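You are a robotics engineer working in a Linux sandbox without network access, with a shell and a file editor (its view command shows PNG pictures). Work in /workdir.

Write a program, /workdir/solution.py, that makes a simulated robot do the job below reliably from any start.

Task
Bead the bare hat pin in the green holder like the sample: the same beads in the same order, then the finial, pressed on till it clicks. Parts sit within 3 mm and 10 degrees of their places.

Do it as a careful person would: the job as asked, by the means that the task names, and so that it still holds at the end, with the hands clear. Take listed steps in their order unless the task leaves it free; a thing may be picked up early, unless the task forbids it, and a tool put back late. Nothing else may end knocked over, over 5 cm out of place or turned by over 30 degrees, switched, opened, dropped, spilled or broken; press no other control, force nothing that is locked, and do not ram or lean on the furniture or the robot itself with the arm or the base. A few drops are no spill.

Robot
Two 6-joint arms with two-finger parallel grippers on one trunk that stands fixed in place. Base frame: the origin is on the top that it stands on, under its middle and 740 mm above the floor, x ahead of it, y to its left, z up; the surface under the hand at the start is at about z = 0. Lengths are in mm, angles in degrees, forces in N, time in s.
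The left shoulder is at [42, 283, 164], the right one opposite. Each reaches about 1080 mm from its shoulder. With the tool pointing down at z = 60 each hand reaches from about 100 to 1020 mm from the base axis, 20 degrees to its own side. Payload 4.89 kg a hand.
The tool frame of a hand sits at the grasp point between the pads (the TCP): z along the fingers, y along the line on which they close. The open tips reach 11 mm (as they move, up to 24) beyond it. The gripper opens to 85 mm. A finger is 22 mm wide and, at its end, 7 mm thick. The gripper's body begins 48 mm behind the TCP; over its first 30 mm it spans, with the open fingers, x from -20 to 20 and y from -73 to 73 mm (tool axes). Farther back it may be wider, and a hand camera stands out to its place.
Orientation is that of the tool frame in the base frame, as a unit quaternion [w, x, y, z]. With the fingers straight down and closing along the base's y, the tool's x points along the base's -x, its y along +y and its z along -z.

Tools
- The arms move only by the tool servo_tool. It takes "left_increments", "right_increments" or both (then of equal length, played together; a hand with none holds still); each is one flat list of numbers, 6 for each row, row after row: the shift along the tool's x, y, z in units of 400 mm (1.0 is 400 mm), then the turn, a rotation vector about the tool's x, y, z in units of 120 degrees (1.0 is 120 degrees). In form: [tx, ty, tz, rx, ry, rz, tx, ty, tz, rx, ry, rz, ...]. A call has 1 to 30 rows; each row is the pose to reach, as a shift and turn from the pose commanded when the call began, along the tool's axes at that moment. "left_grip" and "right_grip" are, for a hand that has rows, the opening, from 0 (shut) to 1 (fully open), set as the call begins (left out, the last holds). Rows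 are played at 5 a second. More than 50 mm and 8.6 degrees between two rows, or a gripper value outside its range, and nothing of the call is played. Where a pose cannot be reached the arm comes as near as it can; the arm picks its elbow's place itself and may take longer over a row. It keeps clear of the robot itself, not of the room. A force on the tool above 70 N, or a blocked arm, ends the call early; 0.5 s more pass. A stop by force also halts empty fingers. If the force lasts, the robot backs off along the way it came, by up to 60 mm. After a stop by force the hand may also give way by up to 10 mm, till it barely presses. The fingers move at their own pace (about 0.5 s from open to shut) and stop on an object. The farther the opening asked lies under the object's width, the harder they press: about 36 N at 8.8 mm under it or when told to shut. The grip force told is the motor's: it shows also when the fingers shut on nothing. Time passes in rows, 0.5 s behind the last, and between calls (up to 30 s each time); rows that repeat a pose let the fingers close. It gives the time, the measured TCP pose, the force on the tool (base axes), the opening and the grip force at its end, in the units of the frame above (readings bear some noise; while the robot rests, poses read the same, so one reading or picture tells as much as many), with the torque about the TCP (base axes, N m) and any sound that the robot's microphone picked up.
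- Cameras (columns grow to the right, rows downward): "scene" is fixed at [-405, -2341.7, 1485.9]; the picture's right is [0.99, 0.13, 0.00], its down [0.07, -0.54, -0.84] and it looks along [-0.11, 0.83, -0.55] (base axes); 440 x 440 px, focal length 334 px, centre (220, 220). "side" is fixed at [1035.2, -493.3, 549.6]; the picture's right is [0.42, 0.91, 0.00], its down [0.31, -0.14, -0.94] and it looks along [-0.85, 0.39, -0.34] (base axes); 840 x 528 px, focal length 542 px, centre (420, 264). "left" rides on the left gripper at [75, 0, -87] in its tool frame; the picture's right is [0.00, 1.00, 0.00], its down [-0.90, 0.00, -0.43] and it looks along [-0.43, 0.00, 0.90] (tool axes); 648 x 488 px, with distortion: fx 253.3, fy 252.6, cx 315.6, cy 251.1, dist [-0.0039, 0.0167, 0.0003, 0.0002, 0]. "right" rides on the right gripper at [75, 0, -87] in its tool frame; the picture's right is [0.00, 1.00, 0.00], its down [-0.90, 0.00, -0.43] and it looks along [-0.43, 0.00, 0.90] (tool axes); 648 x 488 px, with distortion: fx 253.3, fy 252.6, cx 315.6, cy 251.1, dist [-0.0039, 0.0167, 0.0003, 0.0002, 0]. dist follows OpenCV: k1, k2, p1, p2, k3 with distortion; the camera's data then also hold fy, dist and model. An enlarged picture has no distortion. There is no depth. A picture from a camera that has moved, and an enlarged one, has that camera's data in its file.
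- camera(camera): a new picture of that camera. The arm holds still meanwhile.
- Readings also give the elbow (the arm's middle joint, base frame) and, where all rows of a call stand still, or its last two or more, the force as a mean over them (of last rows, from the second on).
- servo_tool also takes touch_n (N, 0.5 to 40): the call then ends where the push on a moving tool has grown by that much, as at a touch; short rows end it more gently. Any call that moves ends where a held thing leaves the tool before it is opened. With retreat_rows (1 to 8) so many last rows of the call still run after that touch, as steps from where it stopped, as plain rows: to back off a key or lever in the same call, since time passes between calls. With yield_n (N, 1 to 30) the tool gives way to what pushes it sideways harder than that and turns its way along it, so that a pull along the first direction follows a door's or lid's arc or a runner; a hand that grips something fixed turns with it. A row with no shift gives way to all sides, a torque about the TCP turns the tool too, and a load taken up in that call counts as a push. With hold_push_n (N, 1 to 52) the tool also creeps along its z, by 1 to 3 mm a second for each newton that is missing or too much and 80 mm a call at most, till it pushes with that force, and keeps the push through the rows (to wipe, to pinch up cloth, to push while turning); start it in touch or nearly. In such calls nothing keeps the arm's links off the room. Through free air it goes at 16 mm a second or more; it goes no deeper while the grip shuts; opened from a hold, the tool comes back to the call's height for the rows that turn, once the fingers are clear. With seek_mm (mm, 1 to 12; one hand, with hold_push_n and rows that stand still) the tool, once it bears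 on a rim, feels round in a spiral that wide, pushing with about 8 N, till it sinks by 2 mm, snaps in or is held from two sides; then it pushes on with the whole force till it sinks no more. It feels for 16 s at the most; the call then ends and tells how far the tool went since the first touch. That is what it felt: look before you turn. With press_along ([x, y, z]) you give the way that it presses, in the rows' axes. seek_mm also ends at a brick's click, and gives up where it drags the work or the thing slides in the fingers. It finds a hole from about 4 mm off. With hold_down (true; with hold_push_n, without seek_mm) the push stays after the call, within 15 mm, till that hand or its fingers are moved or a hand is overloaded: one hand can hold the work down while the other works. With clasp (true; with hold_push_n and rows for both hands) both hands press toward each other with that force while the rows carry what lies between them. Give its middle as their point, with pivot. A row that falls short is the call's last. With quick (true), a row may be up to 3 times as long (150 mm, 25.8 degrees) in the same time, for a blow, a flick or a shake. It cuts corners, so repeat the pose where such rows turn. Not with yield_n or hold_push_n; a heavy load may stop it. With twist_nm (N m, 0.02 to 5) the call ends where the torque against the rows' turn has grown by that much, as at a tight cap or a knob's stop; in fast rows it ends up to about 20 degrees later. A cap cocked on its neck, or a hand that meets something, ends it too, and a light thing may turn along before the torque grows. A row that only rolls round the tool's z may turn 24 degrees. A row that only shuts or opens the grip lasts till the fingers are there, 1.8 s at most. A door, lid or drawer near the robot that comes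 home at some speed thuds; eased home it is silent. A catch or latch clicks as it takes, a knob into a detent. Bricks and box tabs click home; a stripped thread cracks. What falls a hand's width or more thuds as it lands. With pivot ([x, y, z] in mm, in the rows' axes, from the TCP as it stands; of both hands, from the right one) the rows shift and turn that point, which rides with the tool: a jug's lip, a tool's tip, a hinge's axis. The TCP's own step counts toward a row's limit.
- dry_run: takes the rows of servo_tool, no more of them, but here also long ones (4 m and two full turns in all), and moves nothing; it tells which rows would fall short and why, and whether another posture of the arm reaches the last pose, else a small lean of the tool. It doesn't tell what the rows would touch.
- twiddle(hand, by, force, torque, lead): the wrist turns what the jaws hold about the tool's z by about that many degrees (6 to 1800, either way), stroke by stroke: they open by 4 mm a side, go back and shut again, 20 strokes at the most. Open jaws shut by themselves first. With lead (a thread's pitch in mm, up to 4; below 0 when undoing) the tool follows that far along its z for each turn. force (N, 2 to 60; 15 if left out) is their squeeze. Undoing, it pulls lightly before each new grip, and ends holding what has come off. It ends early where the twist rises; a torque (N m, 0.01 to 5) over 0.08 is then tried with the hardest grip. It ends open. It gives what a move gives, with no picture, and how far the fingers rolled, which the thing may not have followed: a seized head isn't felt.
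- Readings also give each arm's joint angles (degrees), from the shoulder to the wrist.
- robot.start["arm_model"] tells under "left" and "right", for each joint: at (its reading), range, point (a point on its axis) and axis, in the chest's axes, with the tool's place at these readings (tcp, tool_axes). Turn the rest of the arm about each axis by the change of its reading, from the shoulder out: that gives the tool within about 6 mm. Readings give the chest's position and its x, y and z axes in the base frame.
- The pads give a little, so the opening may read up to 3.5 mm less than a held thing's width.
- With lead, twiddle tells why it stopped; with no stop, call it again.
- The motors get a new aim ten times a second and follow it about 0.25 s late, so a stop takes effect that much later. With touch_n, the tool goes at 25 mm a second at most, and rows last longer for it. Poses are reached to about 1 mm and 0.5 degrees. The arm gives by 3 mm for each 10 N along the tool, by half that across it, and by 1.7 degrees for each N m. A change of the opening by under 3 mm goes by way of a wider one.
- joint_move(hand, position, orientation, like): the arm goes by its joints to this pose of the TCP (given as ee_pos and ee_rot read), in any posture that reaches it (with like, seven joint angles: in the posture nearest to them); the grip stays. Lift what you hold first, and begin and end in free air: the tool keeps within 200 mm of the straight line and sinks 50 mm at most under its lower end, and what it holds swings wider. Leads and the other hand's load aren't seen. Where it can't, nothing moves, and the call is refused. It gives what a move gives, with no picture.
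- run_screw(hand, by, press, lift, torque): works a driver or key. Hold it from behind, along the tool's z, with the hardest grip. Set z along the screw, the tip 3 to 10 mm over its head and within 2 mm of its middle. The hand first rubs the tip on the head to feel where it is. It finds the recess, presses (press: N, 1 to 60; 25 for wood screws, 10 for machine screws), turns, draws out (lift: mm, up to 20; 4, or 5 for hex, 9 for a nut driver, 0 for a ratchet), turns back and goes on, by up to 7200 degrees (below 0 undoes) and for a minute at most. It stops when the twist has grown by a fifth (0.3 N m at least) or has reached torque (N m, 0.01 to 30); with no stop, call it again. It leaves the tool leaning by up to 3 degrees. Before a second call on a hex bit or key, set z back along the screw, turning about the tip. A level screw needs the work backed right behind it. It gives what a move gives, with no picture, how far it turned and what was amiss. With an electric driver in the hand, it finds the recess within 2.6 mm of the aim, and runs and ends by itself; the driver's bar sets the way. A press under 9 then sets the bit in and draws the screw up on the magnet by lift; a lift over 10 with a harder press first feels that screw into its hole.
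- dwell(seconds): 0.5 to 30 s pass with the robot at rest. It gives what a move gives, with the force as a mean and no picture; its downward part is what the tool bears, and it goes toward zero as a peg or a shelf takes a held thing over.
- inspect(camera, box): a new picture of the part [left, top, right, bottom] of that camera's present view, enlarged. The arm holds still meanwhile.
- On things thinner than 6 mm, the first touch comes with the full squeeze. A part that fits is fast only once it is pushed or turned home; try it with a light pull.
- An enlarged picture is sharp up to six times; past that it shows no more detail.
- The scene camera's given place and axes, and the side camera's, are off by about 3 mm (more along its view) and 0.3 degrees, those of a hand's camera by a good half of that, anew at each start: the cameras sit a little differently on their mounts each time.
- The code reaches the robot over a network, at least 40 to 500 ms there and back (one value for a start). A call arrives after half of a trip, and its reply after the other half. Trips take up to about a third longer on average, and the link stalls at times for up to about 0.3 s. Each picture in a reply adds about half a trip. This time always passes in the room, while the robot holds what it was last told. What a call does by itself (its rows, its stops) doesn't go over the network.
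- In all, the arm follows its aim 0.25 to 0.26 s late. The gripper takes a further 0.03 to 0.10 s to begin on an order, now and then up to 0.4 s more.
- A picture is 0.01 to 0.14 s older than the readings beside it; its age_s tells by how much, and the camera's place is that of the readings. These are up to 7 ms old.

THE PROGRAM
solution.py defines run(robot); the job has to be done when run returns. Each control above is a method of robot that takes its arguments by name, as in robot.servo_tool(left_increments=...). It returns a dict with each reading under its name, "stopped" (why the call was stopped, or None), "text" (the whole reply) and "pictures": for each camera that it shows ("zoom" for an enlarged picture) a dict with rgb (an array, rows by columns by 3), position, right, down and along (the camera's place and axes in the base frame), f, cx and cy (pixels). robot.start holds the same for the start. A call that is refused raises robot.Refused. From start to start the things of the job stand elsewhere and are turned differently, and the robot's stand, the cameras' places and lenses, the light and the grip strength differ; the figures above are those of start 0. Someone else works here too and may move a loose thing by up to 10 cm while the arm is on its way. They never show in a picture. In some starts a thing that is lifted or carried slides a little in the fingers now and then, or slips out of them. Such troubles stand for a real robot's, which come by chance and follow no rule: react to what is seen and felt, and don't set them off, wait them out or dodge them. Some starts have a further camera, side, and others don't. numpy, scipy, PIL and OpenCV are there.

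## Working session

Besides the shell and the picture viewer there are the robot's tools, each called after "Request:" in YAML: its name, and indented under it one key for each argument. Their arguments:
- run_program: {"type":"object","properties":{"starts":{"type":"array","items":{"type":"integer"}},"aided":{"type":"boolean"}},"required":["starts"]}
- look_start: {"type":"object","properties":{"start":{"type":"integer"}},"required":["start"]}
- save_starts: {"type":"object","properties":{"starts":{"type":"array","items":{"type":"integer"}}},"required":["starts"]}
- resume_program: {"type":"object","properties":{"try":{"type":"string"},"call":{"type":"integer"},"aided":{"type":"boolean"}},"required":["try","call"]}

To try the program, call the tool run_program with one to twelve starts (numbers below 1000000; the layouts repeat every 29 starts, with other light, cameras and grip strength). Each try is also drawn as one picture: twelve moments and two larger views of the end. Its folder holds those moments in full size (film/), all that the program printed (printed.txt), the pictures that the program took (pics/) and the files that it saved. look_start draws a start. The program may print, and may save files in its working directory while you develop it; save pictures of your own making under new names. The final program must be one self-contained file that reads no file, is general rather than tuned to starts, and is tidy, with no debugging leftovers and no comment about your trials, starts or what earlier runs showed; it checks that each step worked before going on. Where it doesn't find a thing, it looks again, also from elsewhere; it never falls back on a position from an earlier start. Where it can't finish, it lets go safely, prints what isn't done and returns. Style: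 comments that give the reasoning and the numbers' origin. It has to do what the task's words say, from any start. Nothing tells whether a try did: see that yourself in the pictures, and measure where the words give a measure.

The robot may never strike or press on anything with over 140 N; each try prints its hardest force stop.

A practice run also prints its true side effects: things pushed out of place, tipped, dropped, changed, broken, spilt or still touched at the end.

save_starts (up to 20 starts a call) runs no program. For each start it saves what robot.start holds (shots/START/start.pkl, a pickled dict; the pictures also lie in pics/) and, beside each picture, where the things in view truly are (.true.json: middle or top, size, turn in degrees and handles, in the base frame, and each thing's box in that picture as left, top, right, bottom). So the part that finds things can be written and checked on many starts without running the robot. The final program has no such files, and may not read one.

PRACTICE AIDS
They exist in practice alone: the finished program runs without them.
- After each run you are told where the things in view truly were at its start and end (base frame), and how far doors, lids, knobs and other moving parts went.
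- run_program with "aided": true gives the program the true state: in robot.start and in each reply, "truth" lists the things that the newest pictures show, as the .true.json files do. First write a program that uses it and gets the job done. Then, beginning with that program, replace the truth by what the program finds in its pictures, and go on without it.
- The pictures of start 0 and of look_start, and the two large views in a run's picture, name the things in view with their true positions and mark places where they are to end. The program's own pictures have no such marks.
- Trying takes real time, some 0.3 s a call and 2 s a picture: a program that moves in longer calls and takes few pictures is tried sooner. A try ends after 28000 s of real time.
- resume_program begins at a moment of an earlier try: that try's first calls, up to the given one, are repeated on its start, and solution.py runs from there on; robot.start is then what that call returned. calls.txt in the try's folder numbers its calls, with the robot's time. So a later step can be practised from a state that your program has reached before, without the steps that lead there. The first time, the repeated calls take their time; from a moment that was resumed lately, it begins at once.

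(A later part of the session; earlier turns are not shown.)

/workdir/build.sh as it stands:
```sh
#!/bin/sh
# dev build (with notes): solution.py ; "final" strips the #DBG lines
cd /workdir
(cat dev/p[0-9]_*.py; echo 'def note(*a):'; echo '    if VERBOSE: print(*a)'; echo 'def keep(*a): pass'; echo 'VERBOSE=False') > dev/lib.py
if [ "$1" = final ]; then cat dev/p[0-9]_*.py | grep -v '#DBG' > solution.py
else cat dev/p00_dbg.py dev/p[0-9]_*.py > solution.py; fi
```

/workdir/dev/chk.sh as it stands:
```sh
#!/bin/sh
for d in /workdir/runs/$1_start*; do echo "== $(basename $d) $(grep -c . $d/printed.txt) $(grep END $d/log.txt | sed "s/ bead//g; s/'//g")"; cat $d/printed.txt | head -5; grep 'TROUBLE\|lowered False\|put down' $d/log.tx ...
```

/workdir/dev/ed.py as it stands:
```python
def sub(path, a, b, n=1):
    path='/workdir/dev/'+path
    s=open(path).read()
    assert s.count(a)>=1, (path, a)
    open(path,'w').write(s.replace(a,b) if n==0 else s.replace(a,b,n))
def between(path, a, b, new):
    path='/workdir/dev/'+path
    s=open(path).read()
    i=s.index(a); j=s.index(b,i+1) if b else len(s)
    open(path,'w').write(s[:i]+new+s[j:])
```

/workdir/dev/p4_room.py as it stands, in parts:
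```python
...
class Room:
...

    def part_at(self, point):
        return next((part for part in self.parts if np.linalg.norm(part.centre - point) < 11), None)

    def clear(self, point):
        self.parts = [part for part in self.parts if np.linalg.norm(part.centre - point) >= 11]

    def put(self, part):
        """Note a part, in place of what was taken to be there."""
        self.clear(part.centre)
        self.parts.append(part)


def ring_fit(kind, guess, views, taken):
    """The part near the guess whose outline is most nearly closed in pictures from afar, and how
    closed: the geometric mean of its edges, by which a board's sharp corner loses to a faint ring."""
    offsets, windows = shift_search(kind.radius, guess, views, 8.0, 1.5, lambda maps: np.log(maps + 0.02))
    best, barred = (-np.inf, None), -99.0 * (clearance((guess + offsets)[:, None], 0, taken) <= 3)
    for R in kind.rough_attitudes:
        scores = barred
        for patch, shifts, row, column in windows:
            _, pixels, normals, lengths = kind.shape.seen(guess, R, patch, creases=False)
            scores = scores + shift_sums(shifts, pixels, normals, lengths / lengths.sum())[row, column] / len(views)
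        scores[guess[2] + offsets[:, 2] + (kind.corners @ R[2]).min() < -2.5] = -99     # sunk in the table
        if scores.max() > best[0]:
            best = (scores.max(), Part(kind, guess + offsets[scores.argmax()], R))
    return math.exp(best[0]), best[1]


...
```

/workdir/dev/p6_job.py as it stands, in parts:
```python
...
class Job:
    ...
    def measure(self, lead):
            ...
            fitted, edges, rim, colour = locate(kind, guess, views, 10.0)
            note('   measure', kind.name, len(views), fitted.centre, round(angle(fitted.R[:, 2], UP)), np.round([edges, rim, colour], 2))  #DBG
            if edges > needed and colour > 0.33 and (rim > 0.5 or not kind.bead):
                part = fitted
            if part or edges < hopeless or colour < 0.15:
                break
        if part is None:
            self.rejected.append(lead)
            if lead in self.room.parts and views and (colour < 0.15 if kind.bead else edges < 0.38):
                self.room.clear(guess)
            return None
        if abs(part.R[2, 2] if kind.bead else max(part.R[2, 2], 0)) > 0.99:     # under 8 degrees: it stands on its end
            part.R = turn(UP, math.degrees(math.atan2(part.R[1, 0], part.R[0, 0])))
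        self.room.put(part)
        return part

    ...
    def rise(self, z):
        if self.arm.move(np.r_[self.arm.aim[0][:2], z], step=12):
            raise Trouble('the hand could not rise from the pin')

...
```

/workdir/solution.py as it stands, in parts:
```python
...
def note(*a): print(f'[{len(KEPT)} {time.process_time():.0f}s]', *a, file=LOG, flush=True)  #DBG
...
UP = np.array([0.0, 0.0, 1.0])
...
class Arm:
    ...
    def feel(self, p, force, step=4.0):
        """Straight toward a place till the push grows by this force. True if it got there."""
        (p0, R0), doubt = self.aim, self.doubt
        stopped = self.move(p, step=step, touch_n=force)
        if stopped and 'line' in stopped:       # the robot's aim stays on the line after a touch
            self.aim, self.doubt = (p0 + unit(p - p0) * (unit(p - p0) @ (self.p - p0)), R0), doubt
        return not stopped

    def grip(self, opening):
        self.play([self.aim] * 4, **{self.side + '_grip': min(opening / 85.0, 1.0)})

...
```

View /tmp/m.png

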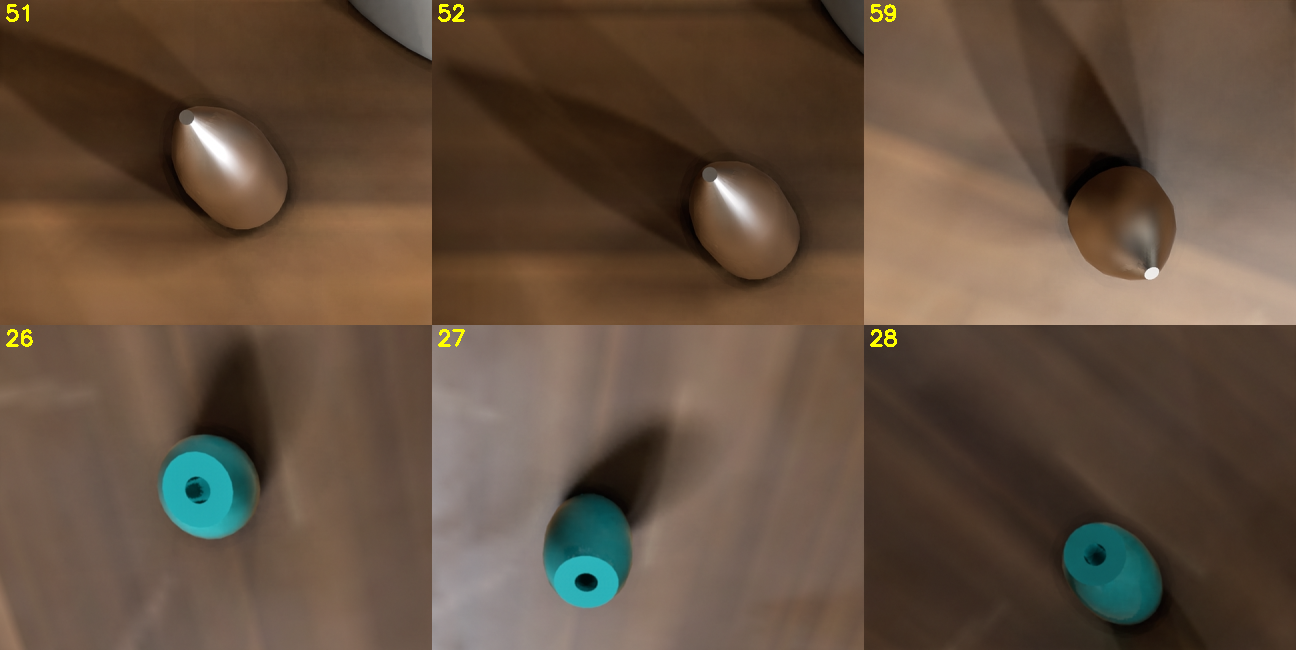

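```bash
cd /workdir/dev; python3 - <<'E'
from ed import *
sub('p6_job.py',"""            if lead in self.room.parts and views and (colour < 0.15 if kind.bead else edges < 0.38):
                self.room.clear(guess)
""","""            # Where the colour was right, something does lie there. What passes for the finial is a shadow.
            if lead in self.room.parts and views and (colour < 0.15 or not kind.bead):
                self.room.parts.remove(lead)
""")
between('p4_room.py','    def part_at(self, point):','def ring_fit(','''    def part_at(self, point):
        return next((part for part in self.parts if np.linalg.norm(part.centre - point) < 15), None)

    def clear(self, point):
        """Forget the part at this point, and guesses that lie too near it to be parts of their own."""
        self.parts = [part for part in self.parts
                      if np.linalg.norm(part.centre - point) >= (9 if part.measured else 15)]

    def put(self, part):
        """Note a part, in place of what was taken to be there."""
        self.clear(part.centre)
        self.parts.append(part)


''')
E
cat > x_fault.py <<'E'

# ---- practice only: injected faults ----
_run = run
def run(robot):
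    rng = np.random.default_rng(int(abs(robot.start['left_ee_pos'][0] * 10 + robot.start['right_ee_pos'][1] * 1000)))
    plan = {int(k): int(rng.integers(2)) for k in rng.choice(7, 2, replace=False)}
    loose = 6 not in plan and rng.random() < 0.5
    note('FAULT plan', plan, 'loose finial', loose)
    _travel, _lower, _play = Job.travel, Job.lower, Arm.play
    def drop(arm, w):
        arm.grip(w + 6); arm.grip(w - 9)
    def travel(self, p, R):
        n = len(self.room.stack)
        mode = plan.get(n) if self.load is not None and p[2] > 170 else None
        if mode == 0:
            w = self.load.grasp.width
            def play(arm, poses, **o):
                Arm.play = _play
                h = len(poses) // 2
                _play(arm, poses[:h]); note('FAULT drop on the way', self.load.kind.name, arm.p); plan.pop(n)
                r = _play(arm, poses[h:], **{arm.side + '_grip': (w + 6) / 85}); arm.grip(w - 9)
                return r
            Arm.play = play
        ok = _travel(self, p, R)
        Arm.play = _play
        if ok and mode == 1:
            note('FAULT drop at the pin', self.load.kind.name, self.arm.p); plan.pop(n)
            drop(self.arm, self.load.grasp.width)
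        return ok
    def lower(self, p, way):
        nonlocal loose
        if loose and not self.load.kind.bead:
            arm = self.arm
            if arm.feel(p + 7 * UP, 4.0) and arm.feel(p - 4 * UP, 4.0, 1.5):
                loose = False; note('FAULT finial let go', arm.clicked)
                arm.grip(30); self.rise(p[2] + 30); arm.grip(8)
            return False
        return _lower(self, p, way)
    Job.travel, Job.lower = travel, lower
    _run(robot)
E
../build.sh; cat x_fault.py >> ../solution.py; sed -i 's/TROUBLE\\|/FAULT\\|TROUBLE\\|/; s/head -6/head -12/' chk.sh
```

```text
(no output)
```

Request:
run_program:
  starts: [116,117,118,120,121,122,123,126,128,129,131,134]

```text
start 116: the program ran to its end; ended at 1176 s after 434 calls; force stops 0; side effects: hp bead on the floor; picture: runs/023_start116/film.png
truly, at the start (base frame, mm): teal barrel bead middle [252.0, -316.0, 20.0], turned -137.0 degrees; white round bead middle [249.0, 234.0, 9.0], turned -53.0 degrees; pink cube bead middle [227.0, -77.0, 8.0], turned 15.0 degrees; purple faceted bead middle [53.0, 132.0, 7.0], turned -167.0 degrees; gold wheel bead middle [293.0, -436.0, 15.0], turned 110.0 degrees; pin finial middle [202.0, -152.0, 13.0], turned 103.0 degrees; sample hat pin middle [416.0, -68.0, 115.0], turned -69.0 degrees; bare hat pin middle [300.0, -110.0, 100.0], turned -90.0 degrees; red round bead middle [350.0, -360.0, 19.0], turned -66.0 degrees; bead board middle [311.0, -347.0, 8.0], turned -66.0 degrees; orange barrel bead middle [284.0, -359.0, 20.0], turned -66.0 degrees; bead board middle [290.0, 90.0, 8.0], turned -90.0 degrees; blue cube bead middle [260.0, 90.0, 18.0], turned -90.0 degrees
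truly, at the end (base frame, mm): gold wheel bead middle [300.0, -111.0, 95.0], turned 164.0 degrees; teal barrel bead middle [299.0, -110.0, 110.0], turned -134.0 degrees; white round bead middle [299.0, -110.0, 129.0], turned -8.0 degrees; pink cube bead middle [299.0, -110.0, 146.0], turned 0.0 degrees; purple faceted bead middle [299.0, -110.0, 161.0], turned 135.0 degrees; pin finial middle [202.0, -152.0, 13.0], turned 103.0 degrees
truly, parts that move: vacuum pot switch turns from 0 (shut) to 90 (open) degrees: 0 at the start, 0 to 0 on the way, 0 at the end; vacuum pot lid turns from 0 (shut) to 100 (open) degrees: -0 at the start, -0 to -0 on the way, -0 at the end; vacuum pot vent turns from 0 (shut) to 90 (open) degrees: 0 at the start, 0 to 0 on the way, 0 at the end
Not done: no gold wheel bead was found. On the pin: gold wheel bead, teal barrel bead, white round bead, pink cube bead, purple faceted bead.

start 117: the program ran to its end; ended at 579 s after 238 calls; force stops 0; side effects: none; picture: runs/023_start117/film.png
truly, at the start (base frame, mm): gold wheel bead middle [132.0, 16.0, 5.0], turned -179.0 degrees; teal barrel bead middle [272.0, -102.0, 18.0], turned -169.0 degrees; white round bead middle [167.0, -48.0, 9.0], turned 35.0 degrees; pink cube bead middle [152.0, -91.0, 8.0], turned 117.0 degrees; purple faceted bead middle [369.0, 191.0, 7.0], turned 53.0 degrees; gold wheel bead middle [365.0, -167.0, 5.0], turned -58.0 degrees; pin finial middle [95.0, -124.0, 13.0], turned 103.0 degrees; sample hat pin middle [369.0, -35.0, 115.0], turned -107.0 degrees; bare hat pin middle [250.0, -60.0, 100.0], turned -90.0 degrees; bead board middle [240.0, 140.0, 8.0], turned -90.0 degrees
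truly, at the end (base frame, mm): gold wheel bead middle [250.0, -60.0, 163.0], turned 135.0 degrees; teal barrel bead middle [250.0, -60.0, 100.0], turned -139.0 degrees; white round bead middle [250.0, -60.0, 119.0], turned -153.0 degrees; pink cube bead middle [250.0, -60.0, 136.0], turned 135.0 degrees; purple faceted bead middle [250.0, -61.0, 151.0], turned 0.0 degrees; gold wheel bead middle [288.0, -34.0, 9.0], turned -61.0 degrees; pin finial middle [250.0, -60.0, 192.0], turned 74.0 degrees
truly, parts that move: vacuum pot switch turns from 0 (shut) to 90 (open) degrees: 0 at the start, 0 to 0 on the way, 0 at the end

start 118: the program ran to its end; ended at 612 s after 270 calls; force stops 0; side effects: none; picture: runs/023_start118/film.png
truly, at the start (base frame, mm): gold wheel bead middle [399.0, -72.0, 5.0], turned 85.0 degrees; teal barrel bead middle [410.0, 6.0, 10.0], turned 55.0 degrees; white round bead middle [341.0, -131.0, 10.0], turned -28.0 degrees; pink cube bead middle [237.0, -291.0, 8.0], turned 31.0 degrees; gold wheel bead middle [454.0, -46.0, 5.0], turned 4.0 degrees; pin finial middle [464.0, 226.0, 13.0], turned -136.0 degrees; sample hat pin middle [510.0, -201.0, 115.0], turned -67.0 degrees; bare hat pin middle [350.0, -60.0, 100.0], turned -90.0 degrees; blue cube bead middle [310.0, 140.0, 18.0], turned -90.0 degrees; bead board middle [340.0, 140.0, 8.0], turned -90.0 degrees; red round bead middle [344.0, -254.0, 19.0], turned -88.0 degrees
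truly, at the end (base frame, mm): gold wheel bead middle [349.0, -59.0, 173.0], turned 90.0 degrees; teal barrel bead middle [350.0, -60.0, 110.0], turned 54.0 degrees; white round bead middle [349.0, -60.0, 129.0], turned -28.0 degrees; pink cube bead middle [349.0, -60.0, 146.0], turned 121.0 degrees; purple faceted bead middle [349.0, -59.0, 161.0], turned 105.0 degrees; gold wheel bead middle [350.0, -60.0, 95.0], turned 30.0 degrees; pin finial middle [350.0, -60.0, 192.0], turned -167.0 degrees
truly, parts that move: vacuum pot switch turns from 0 (shut) to 90 (open) degrees: 0 at the start, 0 to 0 on the way, 0 at the end

start 120: the program ran to its end; ended at 836 s after 365 calls; force stops 0; side effects: none; picture: runs/023_start120/film.png
truly, at the start (base frame, mm): gold wheel bead middle [458.0, -58.0, 5.0], turned 119.0 degrees; teal barrel bead middle [345.0, -19.0, 18.0], turned 83.0 degrees; white round bead middle [440.0, 63.0, 9.0], turned 68.0 degrees; pink cube bead middle [253.0, -176.0, 8.0], turned -46.0 degrees; purple faceted bead middle [271.0, -66.0, 7.0], turned -175.0 degrees; gold wheel bead middle [418.0, -55.0, 5.0], turned 164.0 degrees; pin finial middle [279.0, 93.0, 23.0], turned 167.0 degrees; sample hat pin middle [468.0, -158.0, 115.0], turned -68.0 degrees; bare hat pin middle [350.0, -60.0, 100.0], turned -90.0 degrees; red round bead middle [370.0, -288.0, 19.0], turned -90.0 degrees; blue cube bead middle [285.0, 127.0, 18.0], turned -85.0 degrees; bead board middle [315.0, 130.0, 8.0], turned -85.0 degrees; orange barrel bead middle [310.0, -260.0, 20.0], turned -90.0 degrees; bead board middle [340.0, -260.0, 8.0], turned -90.0 degrees
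truly, at the end (base frame, mm): gold wheel bead middle [351.0, -60.0, 173.0], turned 103.0 degrees; teal barrel bead middle [351.0, -60.0, 110.0], turned 84.0 degrees; white round bead middle [351.0, -60.0, 129.0], turned -78.0 degrees; pink cube bead middle [351.0, -59.0, 146.0], turned -60.0 degrees; purple faceted bead middle [351.0, -60.0, 161.0], turned -150.0 degrees; gold wheel bead middle [351.0, -60.0, 95.0], turned 152.0 degrees; pin finial middle [350.0, -60.0, 192.0], turned 74.0 degrees
truly, parts that move: vacuum pot switch turns from 0 (shut) to 90 (open) degrees: 0 at the start, 0 to 0 on the way, 0 at the end

start 121: the program ran to its end; ended at 663 s after 268 calls; force stops 0; side effects: none; picture: runs/023_start121/film.png
truly, at the start (base frame, mm): gold wheel bead middle [245.0, -4.0, 15.0], turned -139.0 degrees; teal barrel bead middle [411.0, -71.0, 10.0], turned -167.0 degrees; white round bead middle [188.0, -133.0, 9.0], turned -112.0 degrees; pink cube bead middle [437.0, 29.0, 8.0], turned -3.0 degrees; purple faceted bead middle [423.0, 83.0, 7.0], turned -30.0 degrees; gold wheel bead middle [389.0, -122.0, 5.0], turned 73.0 degrees; pin finial middle [393.0, 32.0, 13.0], turned -130.0 degrees; sample hat pin middle [506.0, -90.0, 115.0], turned -113.0 degrees; bare hat pin middle [350.0, -60.0, 100.0], turned -90.0 degrees; red round bead middle [370.0, -288.0, 19.0], turned -90.0 degrees; bead board middle [340.0, -260.0, 8.0], turned -90.0 degrees; orange barrel bead middle [310.0, -260.0, 20.0], turned -90.0 degrees
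truly, at the end (base frame, mm): gold wheel bead middle [350.0, -59.0, 173.0], turned 105.0 degrees; teal barrel bead middle [350.0, -59.0, 110.0], turned -142.0 degrees; white round bead middle [350.0, -60.0, 129.0], turned -100.0 degrees; pink cube bead middle [350.0, -59.0, 146.0], turned 15.0 degrees; purple faceted bead middle [350.0, -59.0, 161.0], turned -60.0 degrees; gold wheel bead middle [350.0, -60.0, 95.0], turned 105.0 degrees; pin finial middle [350.0, -60.0, 192.0], turned -119.0 degrees

start 122: the program ran to its end; ended at 714 s after 267 calls; force stops 0; side effects: none; picture: runs/023_start122/film.png
truly, at the start (base frame, mm): gold wheel bead middle [347.0, 20.0, 5.0], turned 149.0 degrees; teal barrel bead middle [73.0, -12.0, 10.0], turned 22.0 degrees; white round bead middle [251.0, 13.0, 19.0], turned 104.0 degrees; pink cube bead middle [98.0, -205.0, 8.0], turned -112.0 degrees; purple faceted bead middle [69.0, -123.0, 7.0], turned -70.0 degrees; gold wheel bead middle [396.0, -123.0, 5.0], turned 49.0 degrees; pin finial middle [351.0, 66.0, 13.0], turned 171.0 degrees; sample hat pin middle [463.0, -50.0, 115.0], turned -97.0 degrees; bare hat pin middle [250.0, -60.0, 100.0], turned -90.0 degrees
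truly, at the end (base frame, mm): gold wheel bead middle [251.0, -59.0, 173.0], turned 165.0 degrees; teal barrel bead middle [251.0, -59.0, 110.0], turned -6.0 degrees; white round bead middle [250.0, -59.0, 129.0], turned 121.0 degrees; pink cube bead middle [250.0, -60.0, 146.0], turned -76.0 degrees; purple faceted bead middle [251.0, -59.0, 161.0], turned -105.0 degrees; gold wheel bead middle [250.0, -59.0, 95.0], turned 89.0 degrees; pin finial middle [250.0, -60.0, 192.0], turned 83.0 degrees
truly, parts that move: vacuum pot switch turns from 0 (shut) to 90 (open) degrees: 0 at the start, 0 to 0 on the way, 0 at the end

start 123: the program ran to its end; ended at 1112 s after 386 calls; force stops 0; side effects: none; picture: runs/023_start123/film.png
truly, at the start (base frame, mm): gold wheel bead middle [115.0, 167.0, 5.0], turned -102.0 degrees; teal barrel bead middle [224.0, 73.0, 10.0], turned -94.0 degrees; white round bead middle [236.0, -48.0, 9.0], turned -83.0 degrees; pink cube bead middle [263.0, 23.0, 8.0], turned 155.0 degrees; purple faceted bead middle [391.0, 64.0, 7.0], turned 155.0 degrees; gold wheel bead middle [428.0, -164.0, 9.0], turned -76.0 degrees; pin finial middle [454.0, 61.0, 13.0], turned 111.0 degrees; bare hat pin middle [350.0, -10.0, 100.0], turned -90.0 degrees; sample hat pin middle [535.0, -93.0, 115.0], turned -105.0 degrees; orange barrel bead middle [354.0, -227.0, 20.0], turned -120.0 degrees; bead board middle [380.0, -242.0, 8.0], turned -120.0 degrees; red round bead middle [391.0, -281.0, 19.0], turned -120.0 degrees
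truly, at the end (base frame, mm): gold wheel bead middle [349.0, -11.0, 95.0], turned -106.0 degrees; teal barrel bead middle [349.0, -11.0, 110.0], turned 60.0 degrees; white round bead middle [349.0, -10.0, 129.0], turned -113.0 degrees; pink cube bead middle [349.0, -10.0, 146.0], turned 165.0 degrees; purple faceted bead middle [349.0, -10.0, 161.0], turned 120.0 degrees; gold wheel bead middle [349.0, -10.0, 173.0], turned -60.0 degrees; pin finial middle [350.0, -10.0, 192.0], turned -107.0 degrees
truly, parts that move: vacuum pot switch turns from 0 (shut) to 90 (open) degrees: 0 at the start, 0 to 0 on the way, 0 at the end; vacuum pot lid turns from 0 (shut) to 100 (open) degrees: -0 at the start, -0 to -0 on the way, -0 at the end; vacuum pot vent turns from 0 (shut) to 90 (open) degrees: 0 at the start, 0 to 0 on the way, 0 at the end

start 126: the program ran to its end; ended at 960 s after 324 calls; force stops 0; side effects: hp bead on the floor; hp bead on the floor; pressed on card stand tiers with the arm or base; picture: runs/023_start126/film.png
truly, at the start (base frame, mm): gold wheel bead middle [129.0, -136.0, 5.0], turned 149.0 degrees; teal barrel bead middle [387.0, -121.0, 8.0], turned -102.0 degrees; white round bead middle [375.0, -140.0, 9.0], turned 113.0 degrees; pink cube bead middle [262.0, 50.0, 8.0], turned 106.0 degrees; purple faceted bead middle [264.0, -21.0, 7.0], turned 95.0 degrees; gold wheel bead middle [400.0, -241.0, 5.0], turned -78.0 degrees; pin finial middle [401.0, 35.0, 23.0], turned 18.0 degrees; sample hat pin middle [523.0, -176.0, 115.0], turned -110.0 degrees; bead board middle [406.0, 91.0, 8.0], turned -106.0 degrees; blue cube bead middle [377.0, 99.0, 18.0], turned -106.0 degrees; bare hat pin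 middle [300.0, -110.0, 100.0], turned -90.0 degrees; red round bead middle [320.0, -338.0, 19.0], turned -90.0 degrees; orange barrel bead middle [260.0, -310.0, 20.0], turned -90.0 degrees; bead board middle [290.0, -310.0, 8.0], turned -90.0 degrees; vacuum pot switch middle [905.0, 52.0, 98.0], turned to 0.0 degrees (shut 0.0, open 90.0)
truly, at the end (base frame, mm): gold wheel bead middle [583.0, -145.0, -735.0], turned -152.0 degrees; teal barrel bead middle [-520.0, 58.0, -732.0], turned -73.0 degrees; white round bead middle [375.0, -140.0, 9.0], turned 113.0 degrees; pink cube bead middle [262.0, 50.0, 8.0], turned 106.0 degrees; purple faceted bead middle [264.0, -21.0, 7.0], turned 95.0 degrees; gold wheel bead middle [400.0, -241.0, 5.0], turned -78.0 degrees; pin finial middle [401.0, 35.0, 23.0], turned 18.0 degrees
truly, parts that move: vacuum pot switch turns from 0 (shut) to 90 (open) degrees: 0 at the start, 0 to 0 on the way, 0 at the end; vacuum pot lid turns from 0 (shut) to 100 (open) degrees: -0 at the start, -0 to -0 on the way, -0 at the end; vacuum pot vent turns from 0 (shut) to 90 (open) degrees: 0 at the start, 0 to 0 on the way, 0 at the end
Not done: no teal barrel bead was found. On the pin: gold wheel bead.

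start 128: the program ran to its end; ended at 723 s after 274 calls; force stops 0; side effects: none; picture: runs/023_start128/film.png
truly, at the start (base frame, mm): gold wheel bead middle [159.0, 179.0, 5.0], turned 34.0 degrees; teal barrel bead middle [260.0, -48.0, 10.0], turned -180.0 degrees; white round bead middle [196.0, -107.0, 9.0], turned -54.0 degrees; pink cube bead middle [455.0, -89.0, 8.0], turned 161.0 degrees; purple faceted bead middle [221.0, -33.0, 7.0], turned -158.0 degrees; gold wheel bead middle [314.0, -11.0, 9.0], turned 40.0 degrees; pin finial middle [424.0, 282.0, 13.0], turned -167.0 degrees; sample hat pin middle [542.0, -85.0, 115.0], turned -124.0 degrees; bare hat pin middle [350.0, -60.0, 100.0], turned -90.0 degrees; red round bead middle [370.0, -288.0, 19.0], turned -90.0 degrees; bead board middle [340.0, -260.0, 8.0], turned -90.0 degrees; orange barrel bead middle [310.0, -260.0, 20.0], turned -90.0 degrees
truly, at the end (base frame, mm): gold wheel bead middle [350.0, -59.0, 95.0], turned 30.0 degrees; teal barrel bead middle [351.0, -60.0, 110.0], turned 146.0 degrees; white round bead middle [350.0, -60.0, 129.0], turned -39.0 degrees; pink cube bead middle [350.0, -60.0, 146.0], turned -47.0 degrees; purple faceted bead middle [351.0, -59.0, 161.0], turned 165.0 degrees; gold wheel bead middle [350.0, -59.0, 173.0], turned 89.0 degrees; pin finial middle [350.0, -60.0, 192.0], turned 130.0 degrees
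truly, parts that move: vacuum pot switch turns from 0 (shut) to 90 (open) degrees: 0 at the start, 0 to 0 on the way, 0 at the end

start 129: the program ran to its end; ended at 562 s after 200 calls; force stops 0; side effects: none; picture: runs/023_start129/film.png
truly, at the start (base frame, mm): gold wheel bead middle [374.0, 217.0, 5.0], turned 91.0 degrees; teal barrel bead middle [383.0, 115.0, 10.0], turned -153.0 degrees; white round bead middle [157.0, 76.0, 9.0], turned 123.0 degrees; pink cube bead middle [244.0, -108.0, 8.0], turned 37.0 degrees; purple faceted bead middle [249.0, 184.0, 17.0], turned -30.0 degrees; gold wheel bead middle [331.0, -218.0, 5.0], turned 43.0 degrees; pin finial middle [310.0, 43.0, 13.0], turned -60.0 degrees; sample hat pin middle [441.0, -66.0, 115.0], turned -124.0 degrees; bare hat pin middle [250.0, -10.0, 100.0], turned -90.0 degrees
truly, at the end (base frame, mm): gold wheel bead middle [369.0, 117.0, 5.0], turned 79.0 degrees; teal barrel bead middle [250.0, -11.0, 100.0], turned 107.0 degrees; white round bead middle [255.0, 13.0, 18.0], turned -122.0 degrees; pink cube bead middle [244.0, -108.0, 8.0], turned 37.0 degrees; purple faceted bead middle [249.0, 184.0, 17.0], turned -30.0 degrees; gold wheel bead middle [331.0, -218.0, 5.0], turned 43.0 degrees; pin finial middle [310.0, 43.0, 13.0], turned -60.0 degrees
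truly, parts that move: vacuum pot switch turns from 0 (shut) to 90 (open) degrees: 0 at the start, 0 to 0 on the way, 0 at the end; vacuum pot vent turns from 0 (shut) to 90 (open) degrees: 0 at the start, 0 to 0 on the way, 0 at the end; vacuum pot lid turns from 0 (shut) to 100 (open) degrees: -0 at the start, -0 to -0 on the way, -0 at the end
Not done: the white round bead is not on the pin after ten tries (neither hand can get at the white round bead). On the pin: gold wheel bead, teal barrel bead.

start 131: the program ran to its end; ended at 814 s after 306 calls; force stops 0; side effects: none; picture: runs/023_start131/film.png
truly, at the start (base frame, mm): white round bead middle [297.0, 76.0, 9.0], turned 101.0 degrees; pink cube bead middle [343.0, 11.0, 8.0], turned 58.0 degrees; gold wheel bead middle [293.0, -13.0, 5.0], turned 123.0 degrees; bare hat pin middle [200.0, -10.0, 100.0], turned -90.0 degrees; sample hat pin middle [380.0, -89.0, 115.0], turned -100.0 degrees; bead board middle [214.0, 193.0, 8.0], turned -113.0 degrees; blue cube bead middle [186.0, 204.0, 18.0], turned -113.0 degrees
truly, at the end (base frame, mm): gold wheel bead middle [162.0, 48.0, 9.0], turned -98.0 degrees; teal barrel bead middle [200.0, -11.0, 100.0], turned -59.0 degrees; white round bead middle [200.0, -10.0, 119.0], turned 117.0 degrees; pink cube bead middle [343.0, 11.0, 8.0], turned 58.0 degrees; gold wheel bead middle [293.0, -13.0, 5.0], turned 123.0 degrees
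truly, parts that move: vacuum pot switch turns from 0 (shut) to 90 (open) degrees: 0 at the start, 0 to 0 on the way, 0 at the end; vacuum pot lid turns from 0 (shut) to 100 (open) degrees: -0 at the start, -0 to -0 on the way, -0 at the end
Not done: no white round bead was found. On the pin: gold wheel bead, teal barrel bead.

start 134: the program ran to its end; ended at 637 s after 268 calls; force stops 0; side effects: none; picture: runs/023_start134/film.png
truly, at the start (base frame, mm): gold wheel bead middle [134.0, 9.0, 5.0], turned 84.0 degrees; teal barrel bead middle [254.0, -169.0, 20.0], turned -3.0 degrees; white round bead middle [184.0, 270.0, 9.0], turned 0.0 degrees; pink cube bead middle [40.0, -140.0, 8.0], turned -91.0 degrees; gold wheel bead middle [219.0, -367.0, 5.0], turned 27.0 degrees; pin finial middle [306.0, 128.0, 13.0], turned 69.0 degrees; sample hat pin middle [288.0, -37.0, 115.0], turned -89.0 degrees; bare hat pin middle [200.0, -60.0, 100.0], turned -90.0 degrees
truly, at the end (base frame, mm): gold wheel bead middle [200.0, -60.0, 95.0], turned 44.0 degrees; teal barrel bead middle [199.0, -59.0, 110.0], turned 55.0 degrees; white round bead middle [200.0, -59.0, 129.0], turned 31.0 degrees; pink cube bead middle [199.0, -59.0, 146.0], turned -105.0 degrees; gold wheel bead middle [199.0, -59.0, 173.0], turned 90.0 degrees; pin finial middle [200.0, -60.0, 192.0], turned 103.0 degrees
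truly, parts that move: vacuum pot switch turns from 0 (shut) to 90 (open) degrees: 0 at the start, 0 to 0 on the way, 0 at the end; vacuum pot lid turns from 0 (shut) to 100 (open) degrees: -0 at the start, -0 to -0 on the way, -0 at the end
```

```bash
cd /workdir; ls; wc -l dev/p*.py; cat dev/x_fault.py; cat dev/chk.sh
```

```text
build.sh
dev
mont.py
pics
runs
shots
solution.py
start0
tools_truth.py
    7 dev/p00_dbg.py
   72 dev/p0_head.py
  440 dev/p1_arm.py
  191 dev/p2_vision.py
  246 dev/p3_parts.py
  186 dev/p4_room.py
  139 dev/p5_grasp.py
  539 dev/p6_job.py
 1820 total

# ---- practice only: injected faults ----
_run = run
def run(robot):
    rng = np.random.default_rng(int(abs(robot.start['left_ee_pos'][0] * 10 + robot.start['right_ee_pos'][1] * 1000)))
    plan = {int(k): int(rng.integers(2)) for k in rng.choice(7, 2, replace=False)}
    loose = 6 not in plan and rng.random() < 0.5
    note('FAULT plan', plan, 'loose finial', loose)
    _travel, _lower, _play = Job.travel, Job.lower, Arm.play
    def drop(arm, w):
        arm.grip(w + 6); arm.grip(w - 9)
    def travel(self, p, R):
        n = len(self.room.stack)
        mode = plan.get(n) if self.load is not None and p[2] > 170 else None
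        if mode == 0:
            w = self.load.grasp.width
            def play(arm, poses, **o):
                Arm.play = _play
                h = len(poses) // 2
                _play(arm, poses[:h]); note('FAULT drop on the way', self.load.kind.name, arm.p); plan.pop(n)
                r = _play(arm, poses[h:], **{arm.side + '_grip': (w + 6) / 85}); arm.grip(w - 9)
                return r
            Arm.play = play
        ok = _travel(self, p, R)
        Arm.play = _play
        if ok and mode == 1:
            note('FAULT drop at the pin', self.load.kind.name, self.arm.p); plan.pop(n)
            drop(self.arm, self.load.grasp.width)
        return ok
    def lower(self, p, way):
        nonlocal loose
        if loose and not self.load.kind.bead:
            arm = self.arm
            if arm.feel(p + 7 * UP, 4.0) and arm.feel(p - 4 * UP, 4.0, 1.5):
                loose = False; note('FAULT finial let go', arm.clicked)
                arm.grip(30); self.rise(p[2] + 30); arm.grip(8)
            return False
        return _lower(self, p, way)
    Job.travel, Job.lower = travel, lower
    _run(robot)
#!/bin/sh
for d in /workdir/runs/$1_start*; do echo "== $(basename $d) $(grep -c . $d/printed.txt) $(grep END $d/log.txt | sed "s/ bead//g; s/'//g")"; cat $d/printed.txt | head -5; grep 'FAULT\|TROUBLE\|lowered False\|put down' $d/log.txt | head -12 | cut -c1-130; done
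```

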